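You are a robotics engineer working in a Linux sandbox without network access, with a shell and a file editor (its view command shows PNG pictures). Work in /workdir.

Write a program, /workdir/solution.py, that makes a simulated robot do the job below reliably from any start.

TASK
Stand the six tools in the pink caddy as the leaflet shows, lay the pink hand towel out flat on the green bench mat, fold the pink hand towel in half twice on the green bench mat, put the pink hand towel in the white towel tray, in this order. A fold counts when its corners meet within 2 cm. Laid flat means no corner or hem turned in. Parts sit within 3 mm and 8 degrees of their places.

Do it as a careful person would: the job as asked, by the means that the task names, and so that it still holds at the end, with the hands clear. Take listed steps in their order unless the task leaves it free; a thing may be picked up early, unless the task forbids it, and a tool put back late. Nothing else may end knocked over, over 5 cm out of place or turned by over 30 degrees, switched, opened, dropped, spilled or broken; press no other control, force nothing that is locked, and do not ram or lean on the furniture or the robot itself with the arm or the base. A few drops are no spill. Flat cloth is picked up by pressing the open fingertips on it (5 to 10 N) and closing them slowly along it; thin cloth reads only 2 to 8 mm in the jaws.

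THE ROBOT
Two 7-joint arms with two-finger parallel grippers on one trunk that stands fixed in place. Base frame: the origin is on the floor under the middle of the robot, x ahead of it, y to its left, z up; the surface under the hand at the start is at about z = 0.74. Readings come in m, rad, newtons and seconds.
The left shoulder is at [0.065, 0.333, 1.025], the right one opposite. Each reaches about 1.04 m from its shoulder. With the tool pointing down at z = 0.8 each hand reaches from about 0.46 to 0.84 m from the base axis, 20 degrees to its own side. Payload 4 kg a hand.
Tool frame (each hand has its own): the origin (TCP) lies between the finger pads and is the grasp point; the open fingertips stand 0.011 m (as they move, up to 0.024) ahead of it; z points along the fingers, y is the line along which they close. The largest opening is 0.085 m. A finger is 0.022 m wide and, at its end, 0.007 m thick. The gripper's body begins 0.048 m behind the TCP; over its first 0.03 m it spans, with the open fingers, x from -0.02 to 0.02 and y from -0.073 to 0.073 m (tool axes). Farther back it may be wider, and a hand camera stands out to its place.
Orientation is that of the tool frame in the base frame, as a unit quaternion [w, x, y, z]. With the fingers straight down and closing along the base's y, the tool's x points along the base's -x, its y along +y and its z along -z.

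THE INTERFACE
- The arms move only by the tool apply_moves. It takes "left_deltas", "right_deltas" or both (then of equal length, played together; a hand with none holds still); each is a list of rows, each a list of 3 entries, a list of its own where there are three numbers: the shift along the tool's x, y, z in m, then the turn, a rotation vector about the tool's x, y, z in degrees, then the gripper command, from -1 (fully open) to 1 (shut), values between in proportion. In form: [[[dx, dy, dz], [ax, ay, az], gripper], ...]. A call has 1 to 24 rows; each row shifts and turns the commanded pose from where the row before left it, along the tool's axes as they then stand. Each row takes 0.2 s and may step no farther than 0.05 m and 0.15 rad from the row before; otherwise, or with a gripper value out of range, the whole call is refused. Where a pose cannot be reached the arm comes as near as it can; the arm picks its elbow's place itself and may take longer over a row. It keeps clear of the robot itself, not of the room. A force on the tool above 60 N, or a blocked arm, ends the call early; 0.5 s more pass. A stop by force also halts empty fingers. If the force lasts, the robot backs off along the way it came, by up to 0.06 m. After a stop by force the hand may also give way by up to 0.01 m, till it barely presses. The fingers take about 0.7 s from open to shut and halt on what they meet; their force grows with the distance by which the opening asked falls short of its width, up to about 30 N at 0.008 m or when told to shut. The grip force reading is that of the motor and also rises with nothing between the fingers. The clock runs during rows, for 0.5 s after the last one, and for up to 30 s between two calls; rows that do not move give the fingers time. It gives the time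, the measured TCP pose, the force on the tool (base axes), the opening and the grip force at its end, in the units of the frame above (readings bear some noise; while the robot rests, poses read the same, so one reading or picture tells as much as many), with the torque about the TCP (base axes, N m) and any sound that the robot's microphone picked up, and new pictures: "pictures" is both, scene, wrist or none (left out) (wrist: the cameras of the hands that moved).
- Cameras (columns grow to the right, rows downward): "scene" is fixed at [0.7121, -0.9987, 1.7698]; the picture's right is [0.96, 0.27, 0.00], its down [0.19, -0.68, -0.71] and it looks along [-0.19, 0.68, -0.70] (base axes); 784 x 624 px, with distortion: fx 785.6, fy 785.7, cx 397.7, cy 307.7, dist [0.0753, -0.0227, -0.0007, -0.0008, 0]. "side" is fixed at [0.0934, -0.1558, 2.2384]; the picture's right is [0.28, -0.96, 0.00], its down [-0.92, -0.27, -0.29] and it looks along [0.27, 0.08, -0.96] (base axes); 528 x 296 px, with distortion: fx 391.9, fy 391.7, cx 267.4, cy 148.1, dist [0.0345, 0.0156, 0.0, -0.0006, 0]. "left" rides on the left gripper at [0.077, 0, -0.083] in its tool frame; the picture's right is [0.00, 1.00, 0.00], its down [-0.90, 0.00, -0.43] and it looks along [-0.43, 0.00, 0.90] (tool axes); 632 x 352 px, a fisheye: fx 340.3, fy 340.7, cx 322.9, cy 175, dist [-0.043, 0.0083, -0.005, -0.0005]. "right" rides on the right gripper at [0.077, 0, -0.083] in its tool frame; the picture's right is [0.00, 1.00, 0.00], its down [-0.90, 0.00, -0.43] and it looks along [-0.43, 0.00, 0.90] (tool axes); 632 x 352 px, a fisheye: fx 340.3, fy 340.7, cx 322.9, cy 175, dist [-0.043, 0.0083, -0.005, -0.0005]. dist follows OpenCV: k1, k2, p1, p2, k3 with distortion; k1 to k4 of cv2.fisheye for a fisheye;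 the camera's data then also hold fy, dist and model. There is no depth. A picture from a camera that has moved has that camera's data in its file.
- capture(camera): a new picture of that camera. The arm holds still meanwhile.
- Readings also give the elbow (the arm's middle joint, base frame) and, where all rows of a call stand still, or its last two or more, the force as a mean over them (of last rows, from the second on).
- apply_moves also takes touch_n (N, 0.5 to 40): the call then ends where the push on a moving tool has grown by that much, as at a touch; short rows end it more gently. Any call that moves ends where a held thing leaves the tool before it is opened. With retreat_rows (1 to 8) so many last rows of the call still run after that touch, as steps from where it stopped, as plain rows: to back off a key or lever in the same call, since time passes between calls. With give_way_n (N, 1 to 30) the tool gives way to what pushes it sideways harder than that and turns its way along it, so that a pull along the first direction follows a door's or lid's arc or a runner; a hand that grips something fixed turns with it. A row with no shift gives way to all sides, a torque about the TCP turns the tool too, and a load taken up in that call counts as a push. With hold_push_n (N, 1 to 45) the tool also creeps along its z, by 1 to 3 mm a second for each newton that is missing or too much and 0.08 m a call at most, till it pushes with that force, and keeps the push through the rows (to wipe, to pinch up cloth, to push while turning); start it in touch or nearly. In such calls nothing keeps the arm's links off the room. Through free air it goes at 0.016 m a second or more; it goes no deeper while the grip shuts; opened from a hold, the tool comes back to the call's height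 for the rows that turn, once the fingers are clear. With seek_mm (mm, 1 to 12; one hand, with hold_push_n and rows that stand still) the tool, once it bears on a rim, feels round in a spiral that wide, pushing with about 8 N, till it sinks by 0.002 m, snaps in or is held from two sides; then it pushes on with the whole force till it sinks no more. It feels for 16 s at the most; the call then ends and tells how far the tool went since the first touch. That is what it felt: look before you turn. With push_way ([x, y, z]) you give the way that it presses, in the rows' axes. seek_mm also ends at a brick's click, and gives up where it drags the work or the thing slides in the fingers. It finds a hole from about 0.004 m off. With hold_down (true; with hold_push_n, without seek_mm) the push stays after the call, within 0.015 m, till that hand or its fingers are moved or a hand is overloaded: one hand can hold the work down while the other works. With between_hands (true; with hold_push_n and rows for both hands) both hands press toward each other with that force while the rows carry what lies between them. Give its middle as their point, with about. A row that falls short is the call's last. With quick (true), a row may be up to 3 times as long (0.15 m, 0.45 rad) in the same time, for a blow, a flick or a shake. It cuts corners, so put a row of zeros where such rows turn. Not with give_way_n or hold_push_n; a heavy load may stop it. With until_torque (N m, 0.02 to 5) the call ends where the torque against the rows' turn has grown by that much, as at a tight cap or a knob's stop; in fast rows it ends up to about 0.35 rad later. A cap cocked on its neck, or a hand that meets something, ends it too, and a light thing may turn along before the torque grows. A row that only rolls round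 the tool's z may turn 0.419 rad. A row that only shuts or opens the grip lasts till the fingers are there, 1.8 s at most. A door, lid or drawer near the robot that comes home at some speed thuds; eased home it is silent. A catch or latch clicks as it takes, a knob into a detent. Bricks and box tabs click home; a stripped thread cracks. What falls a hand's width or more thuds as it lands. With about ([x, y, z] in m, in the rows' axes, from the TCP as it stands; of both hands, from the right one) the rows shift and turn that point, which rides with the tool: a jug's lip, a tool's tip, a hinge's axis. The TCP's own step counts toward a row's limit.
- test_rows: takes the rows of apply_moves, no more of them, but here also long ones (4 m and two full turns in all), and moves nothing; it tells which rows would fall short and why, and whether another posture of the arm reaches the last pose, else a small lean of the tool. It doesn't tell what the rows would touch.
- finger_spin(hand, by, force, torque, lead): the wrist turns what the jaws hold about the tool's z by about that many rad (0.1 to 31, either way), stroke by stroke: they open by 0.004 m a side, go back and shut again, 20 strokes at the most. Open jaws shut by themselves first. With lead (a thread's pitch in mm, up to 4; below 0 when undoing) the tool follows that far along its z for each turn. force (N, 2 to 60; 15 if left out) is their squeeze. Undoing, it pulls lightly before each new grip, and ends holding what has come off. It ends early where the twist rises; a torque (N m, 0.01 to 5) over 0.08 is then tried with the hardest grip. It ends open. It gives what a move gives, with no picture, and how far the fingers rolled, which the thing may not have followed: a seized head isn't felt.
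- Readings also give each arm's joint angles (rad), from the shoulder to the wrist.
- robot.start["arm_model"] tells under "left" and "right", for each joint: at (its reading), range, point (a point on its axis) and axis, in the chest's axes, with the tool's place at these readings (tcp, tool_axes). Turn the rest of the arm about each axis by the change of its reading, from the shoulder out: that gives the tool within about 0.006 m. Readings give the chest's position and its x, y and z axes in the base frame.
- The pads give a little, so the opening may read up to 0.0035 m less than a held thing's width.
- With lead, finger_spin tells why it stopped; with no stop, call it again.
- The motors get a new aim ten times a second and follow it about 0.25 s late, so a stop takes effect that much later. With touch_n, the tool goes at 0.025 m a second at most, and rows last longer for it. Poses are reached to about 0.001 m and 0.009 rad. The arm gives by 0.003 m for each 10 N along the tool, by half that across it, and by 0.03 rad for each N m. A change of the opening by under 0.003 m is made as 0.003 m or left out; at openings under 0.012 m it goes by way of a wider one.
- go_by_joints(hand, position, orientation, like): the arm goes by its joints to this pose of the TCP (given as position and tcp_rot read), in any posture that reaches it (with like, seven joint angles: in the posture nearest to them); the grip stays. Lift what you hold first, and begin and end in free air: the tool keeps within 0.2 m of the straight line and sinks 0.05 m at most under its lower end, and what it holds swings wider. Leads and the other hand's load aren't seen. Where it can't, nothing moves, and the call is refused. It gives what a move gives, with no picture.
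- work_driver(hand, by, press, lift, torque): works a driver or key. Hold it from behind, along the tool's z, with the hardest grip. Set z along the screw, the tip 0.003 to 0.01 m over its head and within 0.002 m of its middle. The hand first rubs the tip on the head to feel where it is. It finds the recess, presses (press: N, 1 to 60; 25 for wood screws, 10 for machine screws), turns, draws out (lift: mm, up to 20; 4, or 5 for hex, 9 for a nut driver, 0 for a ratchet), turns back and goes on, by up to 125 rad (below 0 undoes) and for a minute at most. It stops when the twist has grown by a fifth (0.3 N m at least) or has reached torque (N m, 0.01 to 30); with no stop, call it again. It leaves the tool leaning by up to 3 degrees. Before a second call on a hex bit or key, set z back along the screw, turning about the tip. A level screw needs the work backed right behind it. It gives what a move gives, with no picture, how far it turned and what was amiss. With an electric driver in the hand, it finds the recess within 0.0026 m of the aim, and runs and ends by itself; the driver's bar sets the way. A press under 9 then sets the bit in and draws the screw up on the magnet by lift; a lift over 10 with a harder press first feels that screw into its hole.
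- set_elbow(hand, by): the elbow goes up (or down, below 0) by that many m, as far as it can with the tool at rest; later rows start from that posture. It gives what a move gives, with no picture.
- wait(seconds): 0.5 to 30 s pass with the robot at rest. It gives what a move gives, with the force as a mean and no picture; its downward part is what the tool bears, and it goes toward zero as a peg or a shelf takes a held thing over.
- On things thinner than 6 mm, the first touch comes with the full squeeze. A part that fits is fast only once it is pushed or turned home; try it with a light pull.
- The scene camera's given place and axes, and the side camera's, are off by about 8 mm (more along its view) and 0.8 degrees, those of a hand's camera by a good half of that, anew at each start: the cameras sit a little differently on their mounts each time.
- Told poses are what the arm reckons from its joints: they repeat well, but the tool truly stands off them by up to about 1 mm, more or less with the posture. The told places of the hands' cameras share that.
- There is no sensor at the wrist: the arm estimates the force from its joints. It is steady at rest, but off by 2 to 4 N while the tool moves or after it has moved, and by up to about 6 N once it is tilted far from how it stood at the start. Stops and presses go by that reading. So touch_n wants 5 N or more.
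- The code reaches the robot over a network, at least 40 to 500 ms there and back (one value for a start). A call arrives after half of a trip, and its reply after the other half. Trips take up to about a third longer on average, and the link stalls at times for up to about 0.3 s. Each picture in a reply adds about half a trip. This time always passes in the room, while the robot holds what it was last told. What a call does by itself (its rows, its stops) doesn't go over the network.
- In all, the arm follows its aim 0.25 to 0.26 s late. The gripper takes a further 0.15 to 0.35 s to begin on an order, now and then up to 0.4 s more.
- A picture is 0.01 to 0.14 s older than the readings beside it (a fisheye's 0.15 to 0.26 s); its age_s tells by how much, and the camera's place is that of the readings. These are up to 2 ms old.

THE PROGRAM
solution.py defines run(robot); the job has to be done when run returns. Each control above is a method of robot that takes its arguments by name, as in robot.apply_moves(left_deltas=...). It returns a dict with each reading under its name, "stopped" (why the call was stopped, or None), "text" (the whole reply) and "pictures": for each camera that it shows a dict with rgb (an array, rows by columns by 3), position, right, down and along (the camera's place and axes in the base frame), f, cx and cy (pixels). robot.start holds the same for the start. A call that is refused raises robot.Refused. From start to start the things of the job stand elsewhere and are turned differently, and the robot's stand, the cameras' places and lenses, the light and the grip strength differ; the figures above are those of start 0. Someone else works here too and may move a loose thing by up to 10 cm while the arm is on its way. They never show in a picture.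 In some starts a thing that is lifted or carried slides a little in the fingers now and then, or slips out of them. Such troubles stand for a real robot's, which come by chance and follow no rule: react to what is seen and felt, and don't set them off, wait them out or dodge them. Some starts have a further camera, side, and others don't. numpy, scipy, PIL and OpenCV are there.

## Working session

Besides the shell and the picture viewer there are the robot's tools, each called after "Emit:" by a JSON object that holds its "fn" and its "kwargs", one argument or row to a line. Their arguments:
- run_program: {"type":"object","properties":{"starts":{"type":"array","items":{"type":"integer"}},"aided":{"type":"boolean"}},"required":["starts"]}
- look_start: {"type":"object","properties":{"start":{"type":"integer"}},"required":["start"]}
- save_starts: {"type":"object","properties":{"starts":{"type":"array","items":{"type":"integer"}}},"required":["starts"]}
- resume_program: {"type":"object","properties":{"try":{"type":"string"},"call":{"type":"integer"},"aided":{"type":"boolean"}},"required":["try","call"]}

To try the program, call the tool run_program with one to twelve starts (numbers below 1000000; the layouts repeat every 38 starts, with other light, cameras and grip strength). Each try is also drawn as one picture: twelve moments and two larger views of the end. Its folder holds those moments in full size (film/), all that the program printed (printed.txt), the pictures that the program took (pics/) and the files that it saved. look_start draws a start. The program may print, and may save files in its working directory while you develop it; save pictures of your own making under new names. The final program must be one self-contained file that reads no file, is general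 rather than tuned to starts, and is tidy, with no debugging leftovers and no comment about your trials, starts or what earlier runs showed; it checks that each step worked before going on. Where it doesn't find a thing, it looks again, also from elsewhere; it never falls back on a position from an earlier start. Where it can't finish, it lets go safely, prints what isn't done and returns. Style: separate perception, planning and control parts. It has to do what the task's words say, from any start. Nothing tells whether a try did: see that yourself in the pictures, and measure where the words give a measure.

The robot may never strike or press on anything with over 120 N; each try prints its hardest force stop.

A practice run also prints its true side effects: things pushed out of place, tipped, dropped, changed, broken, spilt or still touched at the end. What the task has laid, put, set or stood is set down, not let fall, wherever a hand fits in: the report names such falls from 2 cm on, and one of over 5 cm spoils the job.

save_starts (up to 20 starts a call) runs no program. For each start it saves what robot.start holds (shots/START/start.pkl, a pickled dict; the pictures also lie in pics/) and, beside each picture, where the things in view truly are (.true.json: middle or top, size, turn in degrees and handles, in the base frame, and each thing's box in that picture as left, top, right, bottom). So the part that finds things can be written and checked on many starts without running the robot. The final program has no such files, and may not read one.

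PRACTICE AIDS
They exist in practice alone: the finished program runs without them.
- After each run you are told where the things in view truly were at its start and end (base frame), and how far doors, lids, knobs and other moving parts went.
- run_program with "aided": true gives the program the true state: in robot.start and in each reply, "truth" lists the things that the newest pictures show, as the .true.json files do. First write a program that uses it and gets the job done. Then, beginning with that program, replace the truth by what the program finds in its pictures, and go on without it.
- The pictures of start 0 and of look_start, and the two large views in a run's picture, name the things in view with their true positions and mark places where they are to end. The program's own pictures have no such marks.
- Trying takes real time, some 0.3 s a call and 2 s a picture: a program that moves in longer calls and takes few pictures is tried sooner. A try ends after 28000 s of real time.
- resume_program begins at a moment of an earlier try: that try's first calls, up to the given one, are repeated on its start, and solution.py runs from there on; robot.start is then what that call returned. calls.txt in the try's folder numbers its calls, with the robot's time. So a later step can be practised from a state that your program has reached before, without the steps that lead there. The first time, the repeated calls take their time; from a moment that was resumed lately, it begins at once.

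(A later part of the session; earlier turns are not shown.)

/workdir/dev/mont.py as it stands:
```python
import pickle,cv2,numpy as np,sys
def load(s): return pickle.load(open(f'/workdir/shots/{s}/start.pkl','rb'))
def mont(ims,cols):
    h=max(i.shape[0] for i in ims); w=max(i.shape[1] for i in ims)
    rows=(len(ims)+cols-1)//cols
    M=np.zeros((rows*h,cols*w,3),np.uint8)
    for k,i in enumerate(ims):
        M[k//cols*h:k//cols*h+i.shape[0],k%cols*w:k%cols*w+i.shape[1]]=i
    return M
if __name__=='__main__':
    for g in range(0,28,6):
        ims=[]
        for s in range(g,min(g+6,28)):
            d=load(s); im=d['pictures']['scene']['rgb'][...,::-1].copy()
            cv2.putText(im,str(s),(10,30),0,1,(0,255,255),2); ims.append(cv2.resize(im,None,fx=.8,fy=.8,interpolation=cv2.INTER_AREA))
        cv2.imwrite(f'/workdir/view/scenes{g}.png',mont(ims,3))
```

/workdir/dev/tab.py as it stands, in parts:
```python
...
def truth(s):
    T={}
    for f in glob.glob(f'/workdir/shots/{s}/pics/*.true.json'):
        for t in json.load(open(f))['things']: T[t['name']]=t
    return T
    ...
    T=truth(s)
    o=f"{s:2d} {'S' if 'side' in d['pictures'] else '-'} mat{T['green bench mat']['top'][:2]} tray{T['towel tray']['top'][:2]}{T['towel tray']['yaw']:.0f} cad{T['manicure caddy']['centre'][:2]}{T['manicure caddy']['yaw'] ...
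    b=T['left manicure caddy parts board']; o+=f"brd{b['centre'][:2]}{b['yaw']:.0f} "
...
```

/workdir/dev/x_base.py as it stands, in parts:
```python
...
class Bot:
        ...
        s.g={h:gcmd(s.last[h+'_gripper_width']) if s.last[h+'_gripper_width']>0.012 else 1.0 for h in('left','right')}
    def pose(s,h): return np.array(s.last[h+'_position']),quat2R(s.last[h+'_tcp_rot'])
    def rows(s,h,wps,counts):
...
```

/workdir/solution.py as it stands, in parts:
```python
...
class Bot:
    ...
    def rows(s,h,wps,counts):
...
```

View /workdir/view/v.png

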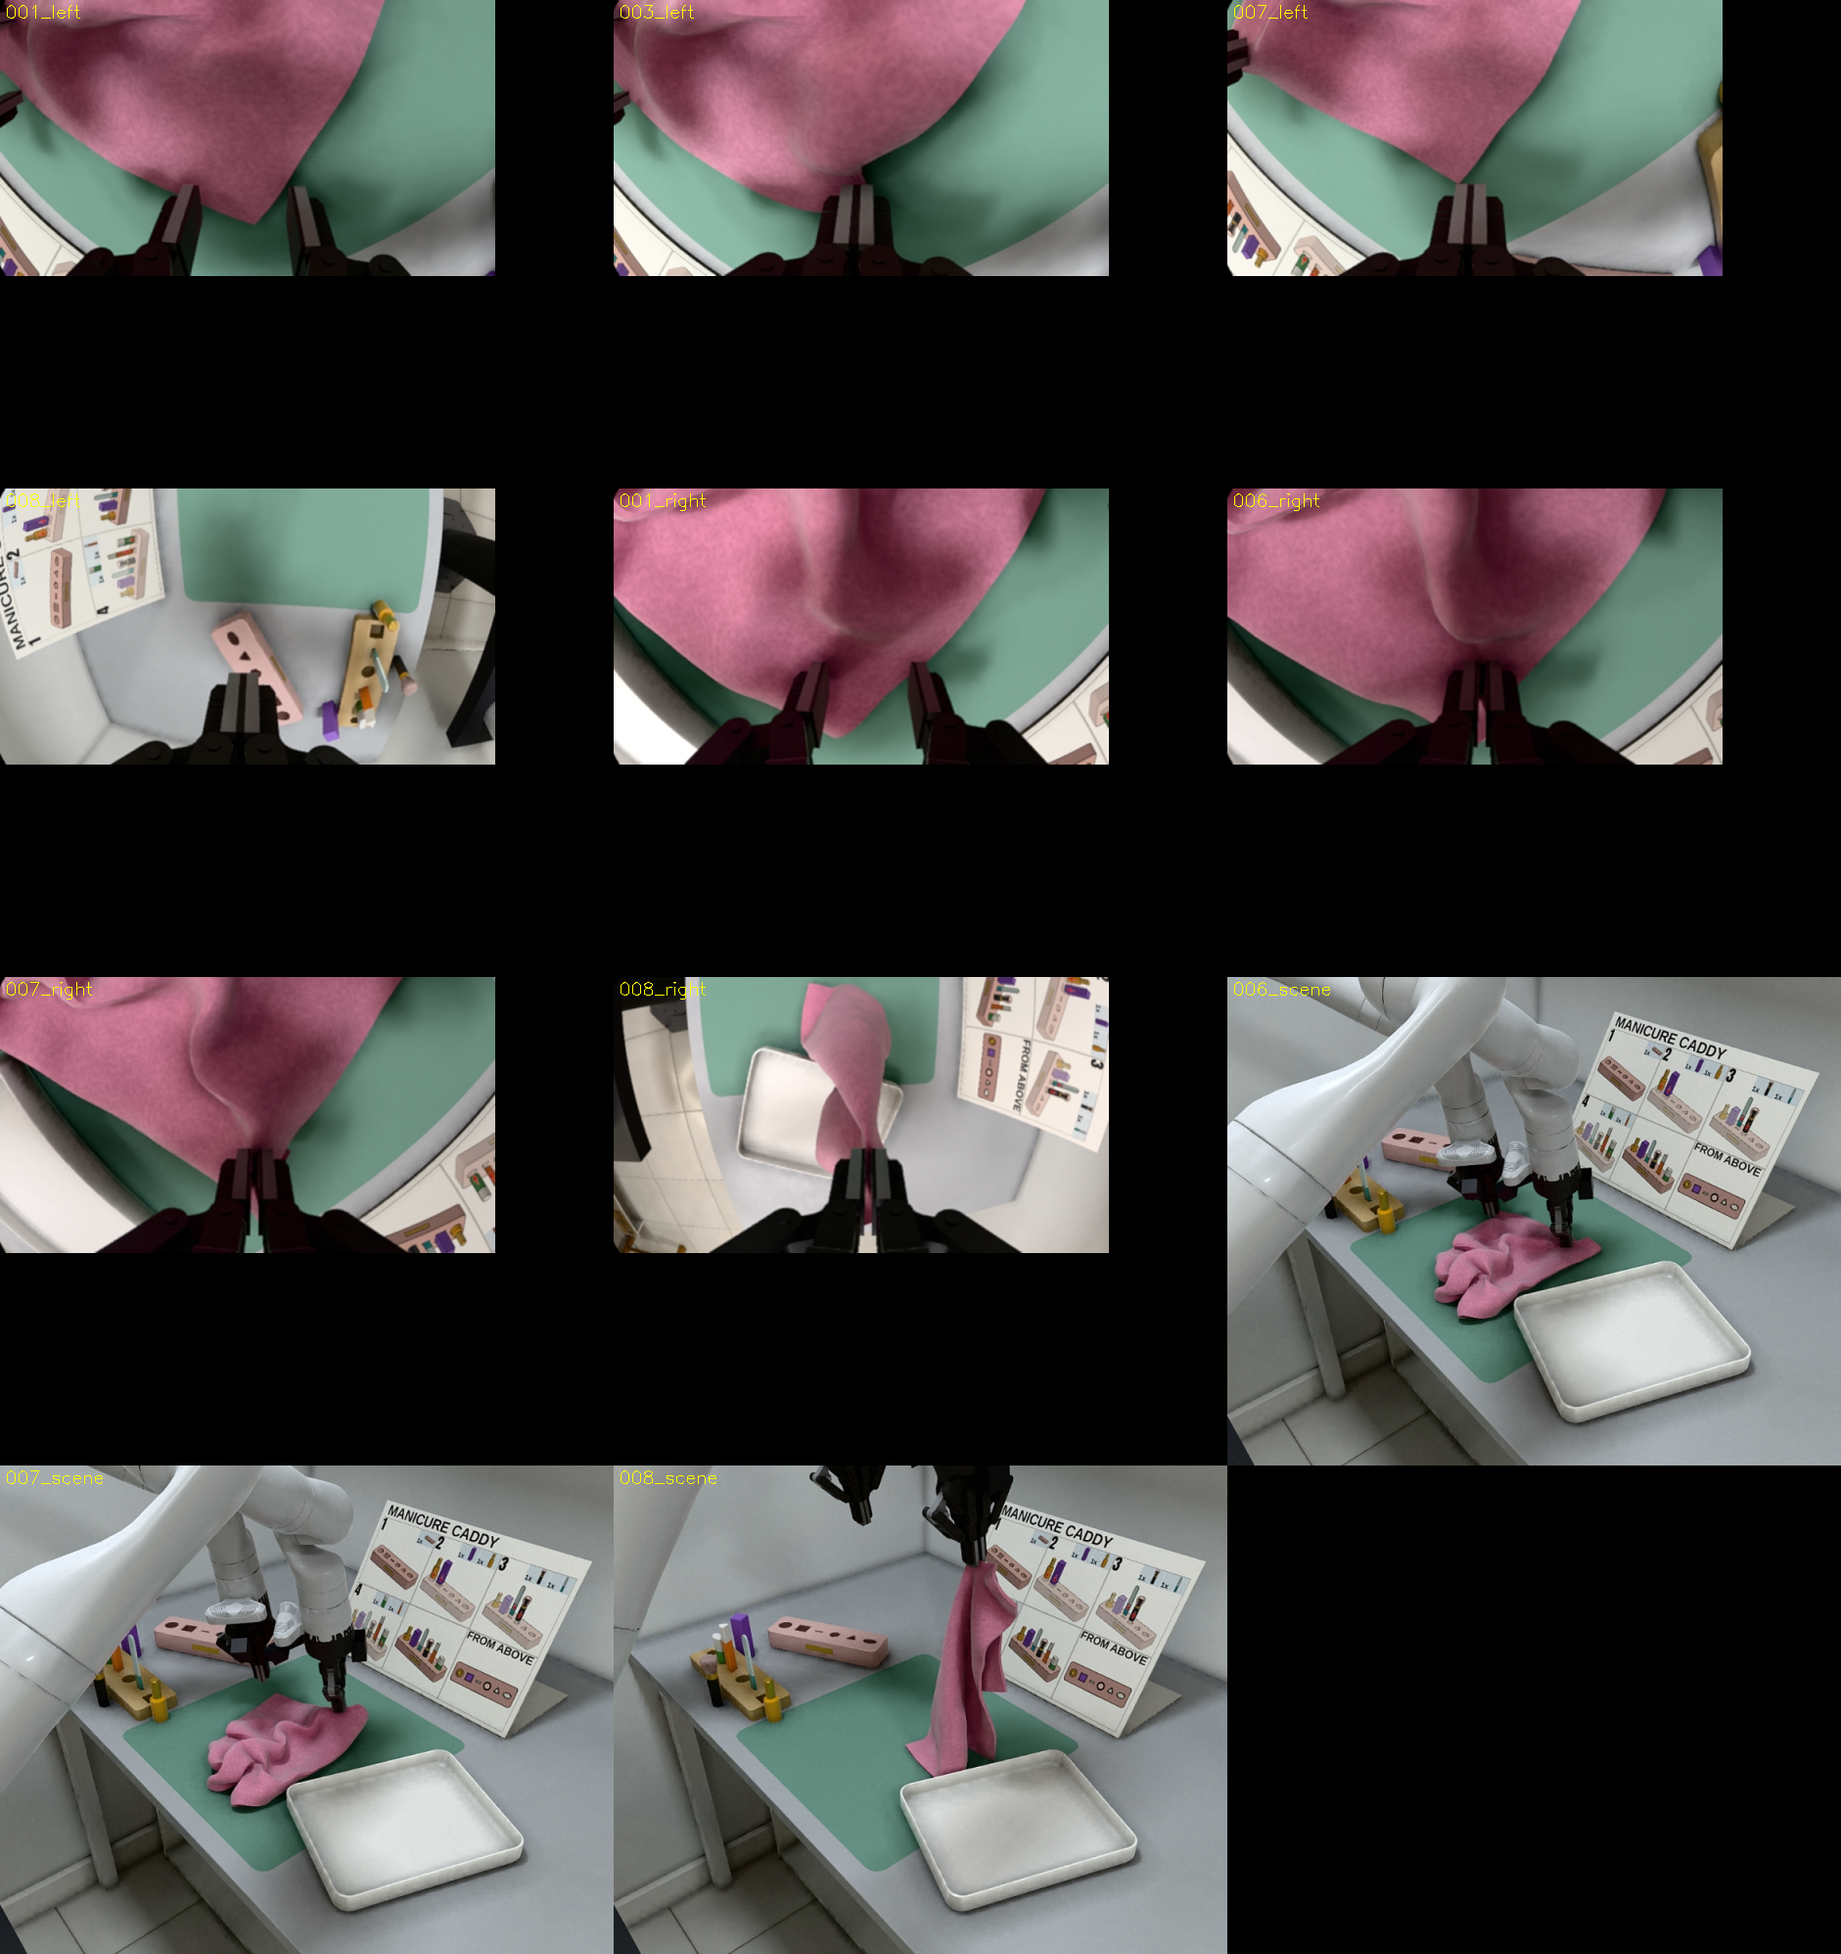

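```bash
cd /workdir; which gcc g++ cc clang; cat > dev/x_cam.py <<'E'
import cv2
class Cam:
    def __init__(s,d):
        s.p=np.array(d['position'],float); R=np.array([d['right'],d['down'],d['along']],float).T
        u,_,v=np.linalg.svd(R); s.R=u@v
        s.f=np.array([d['f'],d.get('fy',d['f'])]); s.c=np.array([d['cx'],d['cy']]); s.k=np.array(d['dist']); s.fish=d['model']=='fisheye'; s.rgb=d.get('rgb')
    def proj(s,P):
        X=(np.asarray(P,float)-s.p)@s.R; k=s.k
        if s.fish:
            r=np.hypot(X[...,0],X[...,1])+1e-12; t=np.arctan2(r,X[...,2]); t2=t*t
            xy=X[...,:2]*(t*(1+t2*(k[0]+t2*(k[1]+t2*(k[2]+t2*k[3]))))/r)[...,None]
        else:
            x=X[...,0]/X[...,2]; y=X[...,1]/X[...,2]; r2=x*x+y*y; g=1+r2*(k[0]+r2*(k[1]+r2*k[4]))
            xy=np.stack([x*g+2*k[2]*x*y+k[3]*(r2+2*x*x),y*g+k[2]*(r2+2*y*y)+2*k[3]*x*y],-1)
        return xy*s.f+s.c
    def ray(s,uv):
        uv=np.asarray(uv,float); K=np.array([[s.f[0],0,s.c[0]],[0,s.f[1],s.c[1]],[0,0,1]])
        xy=(cv2.fisheye.undistortPoints if s.fish else cv2.undistortPoints)(uv.reshape(-1,1,2),K,s.k).reshape(uv.shape)
        d=np.concatenate([xy,np.ones_like(xy[...,:1])],-1)@s.R.T
        return d/np.linalg.norm(d,axis=-1,keepdims=True)
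    def onz(s,uv,z):
        d=s.ray(uv); return s.p+d*((z-s.p[2])/d[...,2])[...,None]
E
cat > dev/lib.py <<'E'
import json,glob,pickle,sys
sys.path.insert(0,'/workdir/dev')
for _f in('x_base','x_kin','x_cam'): exec(open(f'/workdir/dev/{_f}.py').read())
from mont import mont,load
from tab import truth
np.set_printoptions(precision=4,suppress=True,linewidth=200)
def pic(run,name):
    r=glob.glob(f'/workdir/runs/{run}*')[0]; d=json.load(open(f'{r}/pics/{name}.json')); d['rgb']=cv2.imread(f'{r}/pics/{name}.png')[...,::-1].copy(); return d
def ortho(cam,o,ax,ay,w,h,res):
    g=np.array(o)+np.arange(w)[None,:,None]*res*np.array(ax)+np.arange(h)[:,None,None]*res*np.array(ay)
    uv=cam.proj(g).astype(np.float32); return cv2.remap(cam.rgb,uv[...,0],uv[...,1],cv2.INTER_LINEAR)
E
python3 - <<'E'
exec(open('dev/lib.py').read())
# gripper silhouette in the x-z and y-z planes of the tool
ims=[]
for s,h in[(14,'right'),(18,'right'),(10,'right')]:
    d=load(s); c=Cam(d['pictures']['scene']); p=np.array(d[h+'_position']); print(s,c.p,p)
    im=ortho(c,p+[-0.15,0,0.32],[1,0,0],[0,0,-1],300,360,0.001)[...,::-1].copy(); im=cv2.resize(im,None,fx=2,fy=2)
    im=(255*(im/255.)**0.6).astype(np.uint8)
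    for x in range(0,300,50): cv2.line(im,(2*x,0),(2*x,720),(0,255,255),1); cv2.putText(im,str(x-150),(2*x,715),0,.5,(0,0,255))
    for z in range(20,360,50): cv2.line(im,(0,2*z),(600,2*z),(0,255,255),1); cv2.putText(im,str(320-z),(0,2*z),0,.5,(0,0,255))
    ims.append(im)
cv2.imwrite('view/v.png',mont(ims,3))
# shelf edge: plane through the camera and the edge, in mat coordinates
A=[];B=[]
for s,uv in[(0,[(645,10),(575,610)]),(19,[(655,10),(630,610)]),(22,[(710,10),(360,610)]),(23,[(700,20),(385,445)]),(17,[(740,5),(525,610)])]:
    c=Cam(load(s)['pictures']['scene']); m=truth(s)['green bench mat']['top']; d=c.ray(np.array(uv,float)); n=np.cross(d[0],d[1]); n/=np.linalg.norm(n)
    A.append([n[0],n[2]]); B.append(n[0]*(c.p[0]-m[0])+n[2]*c.p[2]); print(n)
print('shelf dx,z',np.linalg.lstsq(np.array(A),np.array(B)))
c=Cam(pic('003','001_left')); print('wall',c.onz(np.array([[590,30],[570,180],[520,310.]]),0.74))
c=Cam(load(1)['pictures']['left']); print('table edge',c.onz(np.array([[450,3],[565,35],[100,15.]]),0.74))
E
```

```text
14 [ 0.2317 -0.7986  1.3886] [ 0.454  -0.0727  1.0536]
18 [ 0.3645 -0.8056  1.493 ] [ 0.4479 -0.1043  1.0943]
10 [ 0.1435 -0.773   1.4465] [ 0.3736 -0.0421  1.0531]
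[-0.9948 -0.0066 -0.1018]
[-0.9401 -0.002  -0.3409]
[-0.9913  0.0078  0.131 ]
[-0.9256  0.0494  0.3752]
[-0.9872 -0.0309 -0.1563]
shelf dx,z (array([0.2448, 1.4932]), array([0.0011]), np.int32(2), array([2.1656, 0.5538]))
wall [[0.5716 0.5026 0.74  ]
 [0.7532 0.5113 0.74  ]
 [0.9764 0.514  0.74  ]]
table edge [[ 0.4004  0.3228  0.74  ]
 [ 0.4097  0.4979  0.74  ]
 [ 0.3893 -0.0977  0.74  ]]which: no gcc in (/usr/local/sbin:/usr/local/bin:/usr/sbin:/usr/bin:/sbin:/bin)
which: no g++ in (/usr/local/sbin:/usr/local/bin:/usr/sbin:/usr/bin:/sbin:/bin)
which: no cc in (/usr/local/sbin:/usr/local/bin:/usr/sbin:/usr/bin:/sbin:/bin)
which: no clang in (/usr/local/sbin:/usr/local/bin:/usr/sbin:/usr/bin:/sbin:/bin)
```

View /workdir/view/v.png

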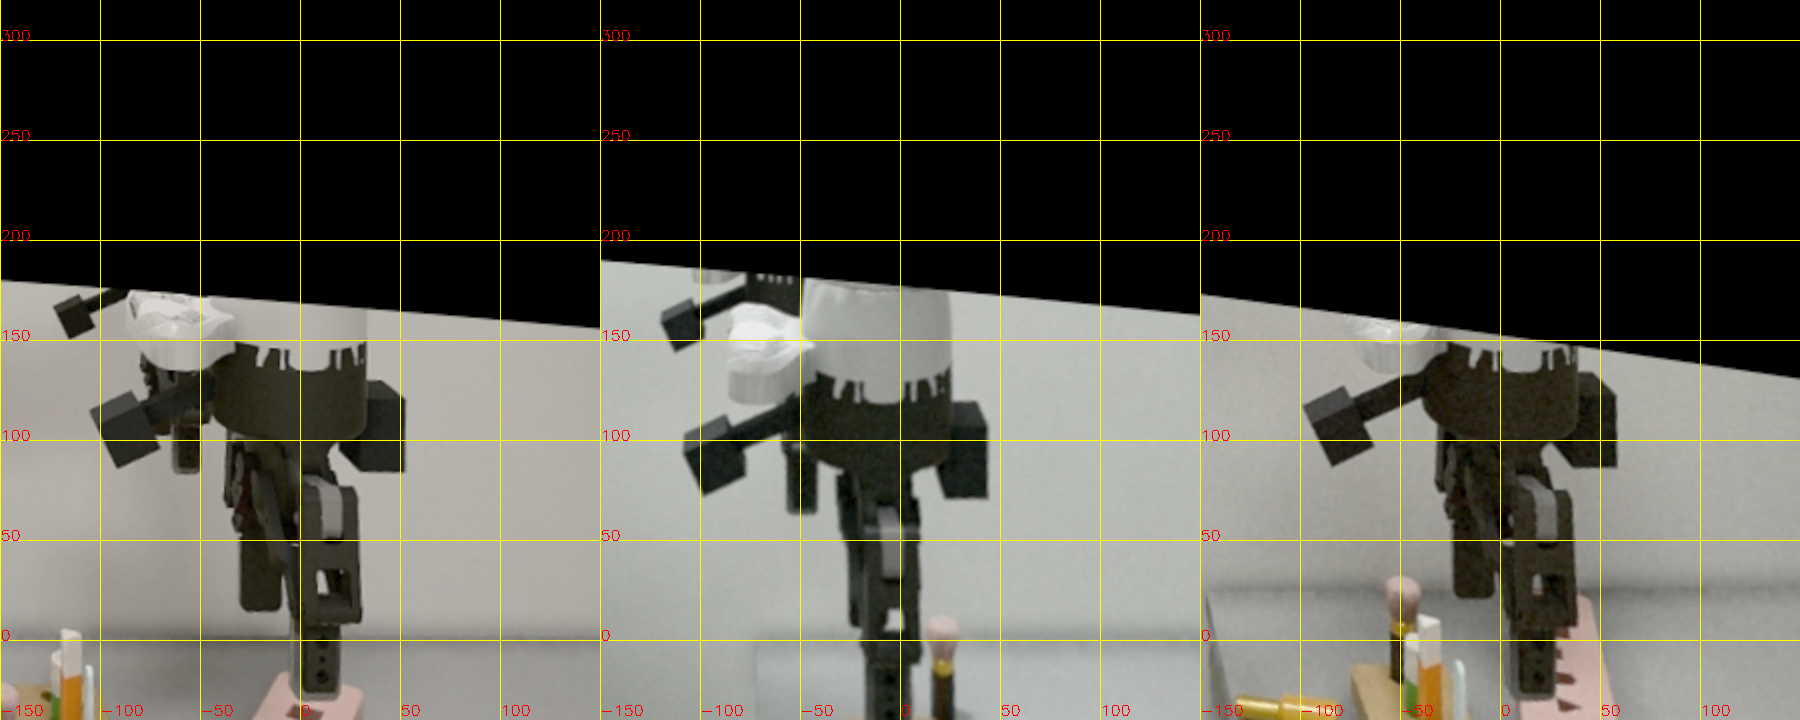

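```bash
cd /workdir; mkdir -p src; cat > src/a_core.py <<'E'
"""Fills the manicure caddy, then spreads the hand towel, folds it twice and puts it in the tray.

The file has four parts: models of the things, perception (pictures to poses), planning (poses to
grasps and arm postures) and control (moves, and the checked steps of the job).
"""
import itertools
import math
from dataclasses import dataclass, field

import cv2
import numpy as np
from scipy import ndimage
from scipy.optimize import least_squares
from scipy.spatial.transform import Rotation

# ======================================================================================
# Geometry
# ======================================================================================

HANDS = ("left", "right")
UP = np.array([0.0, 0.0, 1.0])
TOOL_DOWN = np.diag([-1.0, 1.0, -1.0])


def rot(axis, degrees):
    """Rotation matrix about 'x', 'y', 'z' or a vector."""
    if isinstance(axis, str):
        axis = np.eye(3)["xyz".index(axis)]
    return Rotation.from_rotvec(unit(axis) * math.radians(degrees)).as_matrix()


def unit(v):
    v = np.asarray(v, float)
    return v / (np.linalg.norm(v, axis=-1, keepdims=True) + 1e-12)


def at_height(xy, z):
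    xy = np.asarray(xy, float)[..., :2]
    return np.concatenate([xy, np.full(xy.shape[:-1] + (1,), z)], axis=-1)


def heading(v):
    return math.degrees(math.atan2(v[1], v[0]))


def direction(degrees):
    return np.array([math.cos(math.radians(degrees)), math.sin(math.radians(degrees))])


def wrap(degrees, period=360.0):
    return (degrees + period / 2) % period - period / 2


def hand_axes(yaw, pitch=0.0):
    """Fingers down, turned by yaw; a pitch above 0 points them toward the camera's side."""
    return rot("z", yaw) @ TOOL_DOWN @ rot("y", pitch)


class Pose:
    """A rigid placement: position p and axes R."""

    def __init__(self, p, R=None):
        self.p = np.array(p, float)
        self.R = np.eye(3) if R is None else np.array(R, float)

    def __matmul__(self, other):
        return Pose(self.p + self.R @ other.p, self.R @ other.R)

    def inverse(self):
        return Pose(-self.R.T @ self.p, self.R.T)

    def to_world(self, points):
        return np.asarray(points, float) @ self.R.T + self.p

    def to_local(self, points):
        return (np.asarray(points, float) - self.p) @ self.R

    def shifted(self, by):
        return Pose(self.p + by, self.R)

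    def raised(self, by):
        return self.shifted(UP * by)

    def nudged(self, twist):
        """Shifted by twist[:3] and turned by twist[3:], both along its own axes."""
        return self @ Pose(twist[:3], Rotation.from_rotvec(twist[3:]).as_matrix())

    def turn_to(self, other):
        return Rotation.from_matrix(self.R.T @ other.R).as_rotvec()

    def toward(self, other, share):
        turn = Rotation.from_rotvec(self.turn_to(other) * share).as_matrix()
        return Pose(self.p + (other.p - self.p) * share, self.R @ turn)

    @property
    def yaw(self):
        return heading(self.R[:, 0])


def upright(xy, z, yaw):
    return Pose(at_height(xy, z), rot("z", yaw))


class Setback(Exception):
    """A step did not work out."""

E
cat > src/d_kin.py <<'E'

class ArmModel:
    """Kinematics of one arm, from the model that the robot tells at the start."""

    def __init__(self, start, hand):
        model, chest = start["arm_model"][hand], np.array(start["chest position"])
        self.home = np.array(model["at"])
        self.limits = np.array(model["range"])
        self.points = np.array(model["point"]) + chest
        self.axes = unit(model["axis"])
        self.cross = [np.cross(np.eye(3), axis) for axis in self.axes]
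        u, _, v = np.linalg.svd(np.array(model["tool_axes"]).T)
        self.tool = Pose(np.array(model["tcp"]) + chest, u @ v)
        self.shoulder = self.points[1]
        self.mirror = -np.sign(self.axes[0][2])

    def forward(self, q):
        """The tool's pose, and each joint's place and axis."""
        R, t = np.eye(3), np.zeros(3)
        points, axes = np.zeros((7, 3)), np.zeros((7, 3))
        for i, (angle, K) in enumerate(zip(q - self.home, self.cross)):
            points[i], axes[i] = R @ self.points[i] + t, R @ self.axes[i]
            R = R + R @ (math.sin(angle) * K + (1 - math.cos(angle)) * K @ K)
            t = points[i] - R @ self.points[i]
        return Pose(t, R) @ self.tool, points, axes

    def refine(self, pose, q, locked=()):
        """Joint angles near q that reach the pose, or None."""
        q = np.array(q, float)
        for _ in range(25):
            now, points, axes = self.forward(q)
            error = np.r_[pose.p - now.p, 0.3 * now.R @ now.turn_to(pose)]
            if np.linalg.norm(error) < 5e-4:
                return q
            J = np.vstack([np.cross(axes, now.p - points).T, 0.3 * axes.T])
            J[:, list(locked)] = 0
            step = J.T @ np.linalg.solve(J @ J.T + 1e-4 * np.eye(6), error)
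            q += step * min(1.0, 0.6 / (np.abs(step).max() + 1e-9))
        return None

    def posture(self, pose, swing=0.0):
        """The elbow-up posture for a pose (swing above 0 moves the elbow inward), or None."""
        wrist = pose.p - TCP_TO_WRIST * pose.R[:, 2] - self.shoulder
        span = np.linalg.norm(wrist)
        if not 0.26 < span < UPPER_ARM + FOREARM - 0.004:
            return None
        bend = math.acos((span ** 2 - UPPER_ARM ** 2 - FOREARM ** 2) / (2 * UPPER_ARM * FOREARM))
        lean = math.acos(wrist[2] / span) - math.asin(FOREARM * math.sin(bend) / span)
        q = np.array([-self.mirror * math.atan2(wrist[1], wrist[0]), lean, swing, bend, 0.0,
                      max(0.4, math.pi - lean - bend), 0.0])
        now, _, axes = self.forward(q)
        x_now, x_goal = now.R[:, 0], pose.R[:, 0]
        q[6] = math.atan2(np.cross(x_now, x_goal) @ axes[6], x_now @ x_goal)
        q = self.refine(pose, q, locked=[2])
        if q is None:
            return None
        q[[4, 6]] = wrap(q[[4, 6]], 2 * math.pi)
        return q if self.joint_margin(q) > 0.03 else None

    def joint_margin(self, q):
        return float(np.minimum(q - self.limits[:, 0], self.limits[:, 1] - q).min())

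    def follow(self, q, poses):
        """The postures that the arm takes along straight moves through the poses, or None."""
        postures, now = [], self.forward(q)[0]
        for goal in poses:
            count = steps_between(now, goal, 0.06, 0.3)
            for i in range(count):
                q = self.refine(now.toward(goal, (i + 1) / count), q)
                if q is None or self.joint_margin(q) < 0.03:
                    return None
                postures.append(q)
            now = goal
        return postures


def steps_between(a, b, shift, turn):
    return max(1, math.ceil(np.linalg.norm(b.p - a.p) / shift), math.ceil(np.linalg.norm(a.turn_to(b)) / turn))

E
cat > src/b_model0.py <<'E'
UPPER_ARM, FOREARM, TCP_TO_WRIST = 0.4208, 0.3144, 0.3095
E
cat > dev/t_kin.py <<'E'
import pickle,time
for f in('a_core','b_model0','d_kin'): exec(open(f'/workdir/src/{f}.py').read())
np.set_printoptions(precision=3,suppress=True,linewidth=200)
for s in (1,7):
  d=pickle.load(open(f'/workdir/shots/{s}/start.pkl','rb'))
  for h in HANDS:
    A=ArmModel(d,h); P=A.forward(A.home)[1]
    print(h,A.mirror,np.linalg.norm(P[3]-P[1]),np.linalg.norm(P[5]-P[3]),np.linalg.norm(P[5]-A.tool.p))
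    sg=1 if h=='left' else -1
    for p,yaw,pit,sw in[([0.6,0.1*sg,0.8],0,0,0),([0.6,0.1*sg,0.8],90*sg,0,0),([0.8,0.1*sg,0.8],180,25,0),([0.3,0.3*sg,0.77],180,0,0),([0.5,0.333*sg,0.9],90,0,0.4),([0.5,0.333*sg,0.8],0,45,0),([0.5,0.333*sg,0.8],0,-45,0)]:
        t=time.time(); q=A.posture(Pose(p,hand_axes(yaw,pit)),sw); print('  ',p,yaw,pit,q,None if q is None else A.forward(q)[1][3],round(time.time()-t,4))
E
python3 dev/t_kin.py
```

```text
left 1.0 0.4207932865434047 0.3144056615266334 0.30950008077543384
   [0.6, 0.1, 0.8] 0 0 [0.401 0.895 0.    1.281 0.    0.966 2.741] [0.364 0.207 1.288] 0.0019
   [0.6, 0.1, 0.8] 90 0 [0.401 0.895 0.    1.28  0.    0.966 1.17 ] [0.364 0.207 1.288] 0.001
   [0.8, 0.1, 0.8] 180 25 [ 0.359  1.08   0.     0.962  0.232  0.701 -0.506] [0.409 0.205 1.223] 0.0014
   [0.3, 0.3, 0.77] 180 0 None None 0.0001
   [0.5, 0.333, 0.9] 90 0 [ 0.269  0.482  0.4    1.766 -0.226  0.938  1.795] [0.252 0.283 1.396] 0.0011
   [0.5, 0.333, 0.8] 0 45 None None 0.0013
   [0.5, 0.333, 0.8] 0 -45 None None 0.0001
right -1.0 0.4208274943489316 0.3143972169088015 0.30950016155084625
   [0.6, -0.1, 0.8] 0 0 [ 0.401  0.895  0.     1.281 -0.     0.967  2.741] [ 0.364 -0.207  1.288] 0.0009
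   [0.6, -0.1, 0.8] -90 0 [ 0.4    0.895  0.     1.281 -0.     0.967  1.17 ] [ 0.364 -0.207  1.288] 0.0008
   [0.8, -0.1, 0.8] 180 25 [ 0.359  1.079  0.     0.962  0.232  0.701 -0.506] [ 0.409 -0.205  1.223] 0.0014
   [0.3, -0.3, 0.77] 180 0 None None 0.0001
   [0.5, -0.333, 0.9] 90 0 [ 0.269  0.483  0.4    1.766 -0.226  0.938 -1.346] [ 0.252 -0.283  1.396] 0.0011
   [0.5, -0.333, 0.8] 0 45 None None 0.0013
   [0.5, -0.333, 0.8] 0 -45 None None 0.0001
left 1.0 0.42080387355631604 0.31438743613573367 0.3095000000000001
   [0.6, 0.1, 0.8] 0 0 [ 0.4    0.895  0.     1.28  -0.     0.966  2.741] [0.364 0.207 1.288] 0.0013
   [0.6, 0.1, 0.8] 90 0 [ 0.401  0.895  0.     1.28  -0.     0.967  1.17 ] [0.364 0.207 1.288] 0.0009
   [0.8, 0.1, 0.8] 180 25 [ 0.359  1.081  0.     0.96   0.232  0.702 -0.506] [0.409 0.205 1.223] 0.0018
   [0.3, 0.3, 0.77] 180 0 None None 0.0001
   [0.5, 0.333, 0.9] 90 0 [ 0.269  0.483  0.4    1.766 -0.226  0.938  1.795] [0.252 0.283 1.396] 0.0011
   [0.5, 0.333, 0.8] 0 45 None None 0.0014
   [0.5, 0.333, 0.8] 0 -45 None None 0.0001
right -1.0 0.4207166504905648 0.3143331512901559 0.3095000807754336
   [0.6, -0.1, 0.8] 0 0 [ 0.4    0.895  0.     1.28  -0.     0.966  2.742] [ 0.364 -0.207  1.288] 0.0009
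   [0.6, -0.1, 0.8] -90 0 [ 0.4    0.895  0.     1.28  -0.     0.966  1.171] [ 0.364 -0.207  1.288] 0.0008
   [0.8, -0.1, 0.8] 180 25 [ 0.359  1.08   0.     0.962  0.232  0.701 -0.506] [ 0.409 -0.205  1.223] 0.0014
   [0.3, -0.3, 0.77] 180 0 None None 0.0001
   [0.5, -0.333, 0.9] 90 0 [ 0.269  0.483  0.4    1.766 -0.226  0.938 -1.346] [ 0.252 -0.283  1.396] 0.0014
   [0.5, -0.333, 0.8] 0 45 None None 0.0013
   [0.5, -0.333, 0.8] 0 -45 None None 0.0001
```

```bash
cd /workdir; cat > src/c_cam.py <<'E'

class View:
    """One picture with its camera model."""

    def __init__(self, picture, mount_error=None):
        self.picture = picture
        self.rgb = picture["rgb"]
        u, _, v = np.linalg.svd(np.array([picture["right"], picture["down"], picture["along"]], float).T)
        self.told = Pose(picture["position"], u @ v)
        self.pose = self.told if mount_error is None else self.told.nudged(mount_error)
        self.focal = np.array([picture["f"], picture.get("fy", picture["f"])], float)
        self.centre = np.array([picture["cx"], picture["cy"]], float)
        self.dist = np.array(picture.get("dist", np.zeros(5)), float)
        self.fisheye = picture.get("model") == "fisheye"

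    def project(self, points, pose=None):
        X, k = (pose or self.pose).to_local(points), self.dist
        if self.fisheye:
            r = np.hypot(X[..., 0], X[..., 1]) + 1e-12
            t = np.minimum(np.arctan2(r, X[..., 2]), 1.5)
            t2 = t * t
            xy = X[..., :2] * (t * (1 + t2 * (k[0] + t2 * (k[1] + t2 * (k[2] + t2 * k[3])))) / r)[..., None]
        else:
            x, y = np.moveaxis(np.clip(X[..., :2] / np.maximum(X[..., 2:], 1e-3), -1.5, 1.5), -1, 0)
            r2 = x * x + y * y
            gain = 1 + r2 * (k[0] + r2 * (k[1] + r2 * k[4]))
            xy = np.stack([x * gain + 2 * k[2] * x * y + k[3] * (r2 + 2 * x * x),
                           y * gain + 2 * k[3] * x * y + k[2] * (r2 + 2 * y * y)], axis=-1)
        return xy * self.focal + self.centre

    def rays(self, pixels):
        pixels = np.asarray(pixels, float)
        K = np.array([[self.focal[0], 0, self.centre[0]], [0, self.focal[1], self.centre[1]], [0, 0, 1]])
        undistort = cv2.fisheye.undistortPoints if self.fisheye else cv2.undistortPoints
        xy = undistort(pixels.reshape(-1, 1, 2), K, self.dist).reshape(pixels.shape)
        return unit(at_height(xy, 1.0) @ self.pose.R.T)

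    def on_plane(self, pixels, z):
        rays = self.rays(pixels)
        return self.pose.p + rays * ((z - self.pose.p[2]) / np.minimum(rays[..., 2], -1e-3))[..., None]

E
cat > dev/x_ctl.py <<'E'
import time
def gcmd(w): return float(np.clip(1-2*w/0.085,-1,1))
class Ctl:
    def __init__(s,robot):
        s.r=robot; s.last=robot.start; s.arm={h:ArmModel(robot.start,h) for h in HANDS}
        s.w={h:(s.last[h+'_gripper_width'] if s.last[h+'_gripper_width']>0.012 else 0.0) for h in HANDS}
        s.T={}; s.note(robot.start)
    def note(s,r):
        t=r.get('truth')
        if t: s.T.update({x['name']:x for x in t})
    def pose(s,h):
        q=s.last[h+'_tcp_rot']; return Pose(s.last[h+'_position'],Rotation.from_quat([q[1],q[2],q[3],q[0]]).as_matrix())
    def q(s,h): return np.array(s.last[h+'_joint angles'])
    def call(s,name,W,tag,**kw):
        t=time.time(); t0=s.last['time']; L=getattr(s.r,name)(**kw); s.last=L; s.note(L)
        print(f"[{tag}] t={L['time']:.1f} dsim={L['time']-t0:.1f} real={time.time()-t:.1f}",*[f"| {h[0]} p={L[h+'_position']} F={L[h+'_contact_force']} w={L[h+'_gripper_width']} gf={L[h+'_finger_force']}" for h in W],flush=True)
        extra=[l for l in L['text'].split('\n') if not l.startswith(('left_','right_','time','chest','left joints','right joints','stops so','hardest'))]
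        if extra: print('      TEXT',[e[:150] for e in extra])
        return L
    def go(s,paths,w=None,step=0.045,n=1,still=0,tag='',pictures=None,**kw):
        # paths: hand -> list of poses
        cur={h:s.pose(h) for h in paths}; rows={h:[] for h in paths}
        for k in range(len(next(iter(paths.values())))):
            c=max([n]+[steps_between(cur[h],paths[h][k],step,0.145) for h in paths])
            for h in paths:
                a=cur[h]
                for i in range(c):
                    b=cur[h].toward(paths[h][k],(i+1)/c)
                    rows[h].append([a.to_local(b.p).tolist(),np.degrees(a.turn_to(b)).tolist(),0]); a=b
                cur[h]=a
        for h in paths:
            w1=s.w[h] if w is None else (w[h] if isinstance(w,dict) else w); N=len(rows[h])
            for i,r in enumerate(rows[h]): r[2]=gcmd(s.w[h]+(w1-s.w[h])*(i+1)/N)
            s.w[h]=w1; rows[h]+=[[[0,0,0],[0,0,0],gcmd(w1)]]*still
        N+=still
        for i in range(0,N,24):
            a={h+'_deltas':r[i:i+24] for h,r in rows.items()}
            if pictures and i+24>=N: a['pictures']=pictures
            s.call('apply_moves',paths,tag,**a,**kw)
            if s.last['stopped']: break
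        return s.last
    def jgo(s,h,pose,swing=0.0,tag='j'):
        q=s.arm[h].posture(pose,swing)
        if q is None: print('NO POSTURE',h,pose.p,pose.yaw); return False
        x=Rotation.from_matrix(pose.R).as_quat()
        try: s.call('go_by_joints',[h],tag,hand=h,position=pose.p.tolist(),orientation=[float(x[3]),*map(float,x[:3])],like=q.tolist())
        except s.r.Refused as e: print('REFUSED',e); return False
        print('      dq',np.round(s.q(h)-q,3)); return True
    def look(s,cam):
        r=s.r.capture(camera=cam); s.note(r); return r['pictures'][cam]
    def towel(s):
        t=s.T['pink hand towel']; print('   TOWEL',t['own_corners'],t['top_z'],t['lies_open'],{k:v for k,v in t.items() if k not in('own_corners','top_z','lies_open','name','box','corners')}); return np.array(t['own_corners'])
    def reach(s,h,p,yaws,pitches=(0,10,-10,20,-20,30,-30,40,-40),margin=0.15):
        for pi in pitches:
            for y in yaws:
                P=Pose(p,hand_axes(y,pi)); q=s.arm[h].posture(P)
                if q is not None and s.arm[h].joint_margin(q)>margin and q[3]>0.4: return P
        print('UNREACHABLE',h,p,yaws); return Pose(p,hand_axes(yaws[0],0))
def tipz(w): return 0.024-0.013*(w/0.085)**2.4
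def lowest(P,w):
    return -(tipz(w)*P.R[2,2])+0.011*abs(P.R[2,0])
def pinch(c,G,w,mode,layers=1):
    c.go({h:[Pose(at_height(P.p,0.743+0.003*layers+lowest(P,w)+0.012),P.R)] for h,P in G.items()},w=w,tag='down',still=1,pictures='wrist')
    if mode=='hold':
        c.go({h:[Pose(at_height(P.p,0.74+0.003*layers+lowest(P,w)),P.R)] for h,P in G.items()},step=0.005,tag='near')
        c.go({h:[c.pose(h)] for h in G},w=0.0,n=8,hold_push_n=7,tag='close',pictures='wrist')
    else:
        c.go({h:[Pose(at_height(P.p,0.74+0.003*layers+lowest(P,w)-0.003),P.R)] for h,P in G.items()},step=0.005,still=1,tag='press')
        c.go({h:[c.pose(h).raised(lowest(P,0)-lowest(P,w))] for h,P in G.items()},w=0.0,n=8,still=2,tag='close',pictures='wrist')
def outline(pic,mat):
    v=View(pic); g=np.mgrid[-0.24:0.24:0.002,-0.26:0.26:0.002]; P=at_height(np.moveaxis(g,0,-1)+mat[:2],0.746)
    uv=v.project(P).astype(np.float32); im=cv2.remap(v.rgb,uv[...,0],uv[...,1],cv2.INTER_LINEAR).astype(float)+1
    m=(im[...,0]/im[...,1]>1.5)&(im[...,2]>im[...,1]*1.05)&(im[...,0]>40)
    m=ndimage.binary_opening(m,iterations=1); l,n=ndimage.label(m); m=l==1+np.argmax(np.bincount(l.ravel())[1:])
    return P[m]
E
cat > dev/x3.py <<'E'
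def run(robot):
    c=Ctl(robot); T=c.T; mat=np.array(T['green bench mat']['top'])
    mode='hold' if robot.start['left_position'][0]>0.43 else 'pos'
    cad=T['manicure caddy']; bd=T['left manicure caddy parts board']; cp=np.array(cad['centre']); bp=np.array(bd['centre'])
    c.jgo('right',c.reach('right',mat+[0.04,0,0.30],[180],[0,10,20,30,40])); c.look('right')
    for yaw,z in((90,0.93),(180,0.91),(15,0.92)):
        p=at_height(cp[:2]-direction(yaw)*0.02,z); c.jgo('left',c.reach('left',p,[yaw])); c.look('left')
    for yaw,z,dy in((90,0.95,-0.05),(180,0.97,0),(15,0.95,0.0)):
        p=at_height(bp[:2]-direction(yaw)*0.02+[0,dy],z); c.jgo('left',c.reach('left',p,[yaw])); c.look('left')
    c.jgo('right',Pose(mat+[-0.08,0,0.32],hand_axes(180,10)))
    pts=outline(c.look('right'),mat); cen=pts.mean(0)
    G={}
    for h,sg in(('left',1),('right',-1)):
        k=pts[np.argmax(pts@[1,sg*0.8,0])]; p=k+unit(cen-k)*0.035; print(h,'corner',k)
        G[h]=c.reach(h,at_height(p,0.77),[180],[0,10,20,30])
    c.jgo('right',G['right'].shifted([-0.05,-0.03,0.12])); c.jgo('left',G['left'].shifted([-0.05,0.03,0.14]))
    c.go({h:[G[h].raised(0.06)] for h in G},w=0.03)
    pinch(c,G,0.03,mode); c.towel()
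    d=np.linalg.norm(c.pose('left').p-c.pose('right').p); R=hand_axes(180,20); sg={'left':1,'right':-1}
    at=lambda x,z,d,R=R:{h:[Pose(mat+[x,sg[h]*d/2,z],R)] for h in HANDS}
    c.go({h:[c.pose(h).shifted([-0.03,0,0.08])] for h in HANDS},step=0.02,tag='lift')
    c.go(at(-0.10,0.35,d),step=0.03,tag='lift',still=3,pictures='both'); c.towel()
    c.go(at(-0.10,0.35,0.31),touch_n=5,tag='stretch',pictures='both'); c.towel()
    d=np.linalg.norm(c.pose('left').p-c.pose('right').p)-0.01
    pa=at(-0.16,0.31,d); pb=at(0.13,0.035,d,hand_axes(180,25))
    c.go({h:pa[h]+pb[h] for h in HANDS},step=0.025,tag='lay',still=1,pictures='both'); c.towel()
    c.go({h:[c.pose(h)] for h in HANDS},w=0.04,n=3,still=1,tag='open')
    c.go({h:[c.pose(h).shifted([-0.02,0,0.1]),c.pose(h).shifted([-0.15,sg[h]*0.03,0.25])] for h in HANDS},tag='away',still=1,pictures='both'); c.towel(); c.look('side')
E
cat src/a_core.py src/b_model0.py src/c_cam.py src/d_kin.py dev/x_ctl.py dev/x3.py > solution.py
```

```text
(no output)
```

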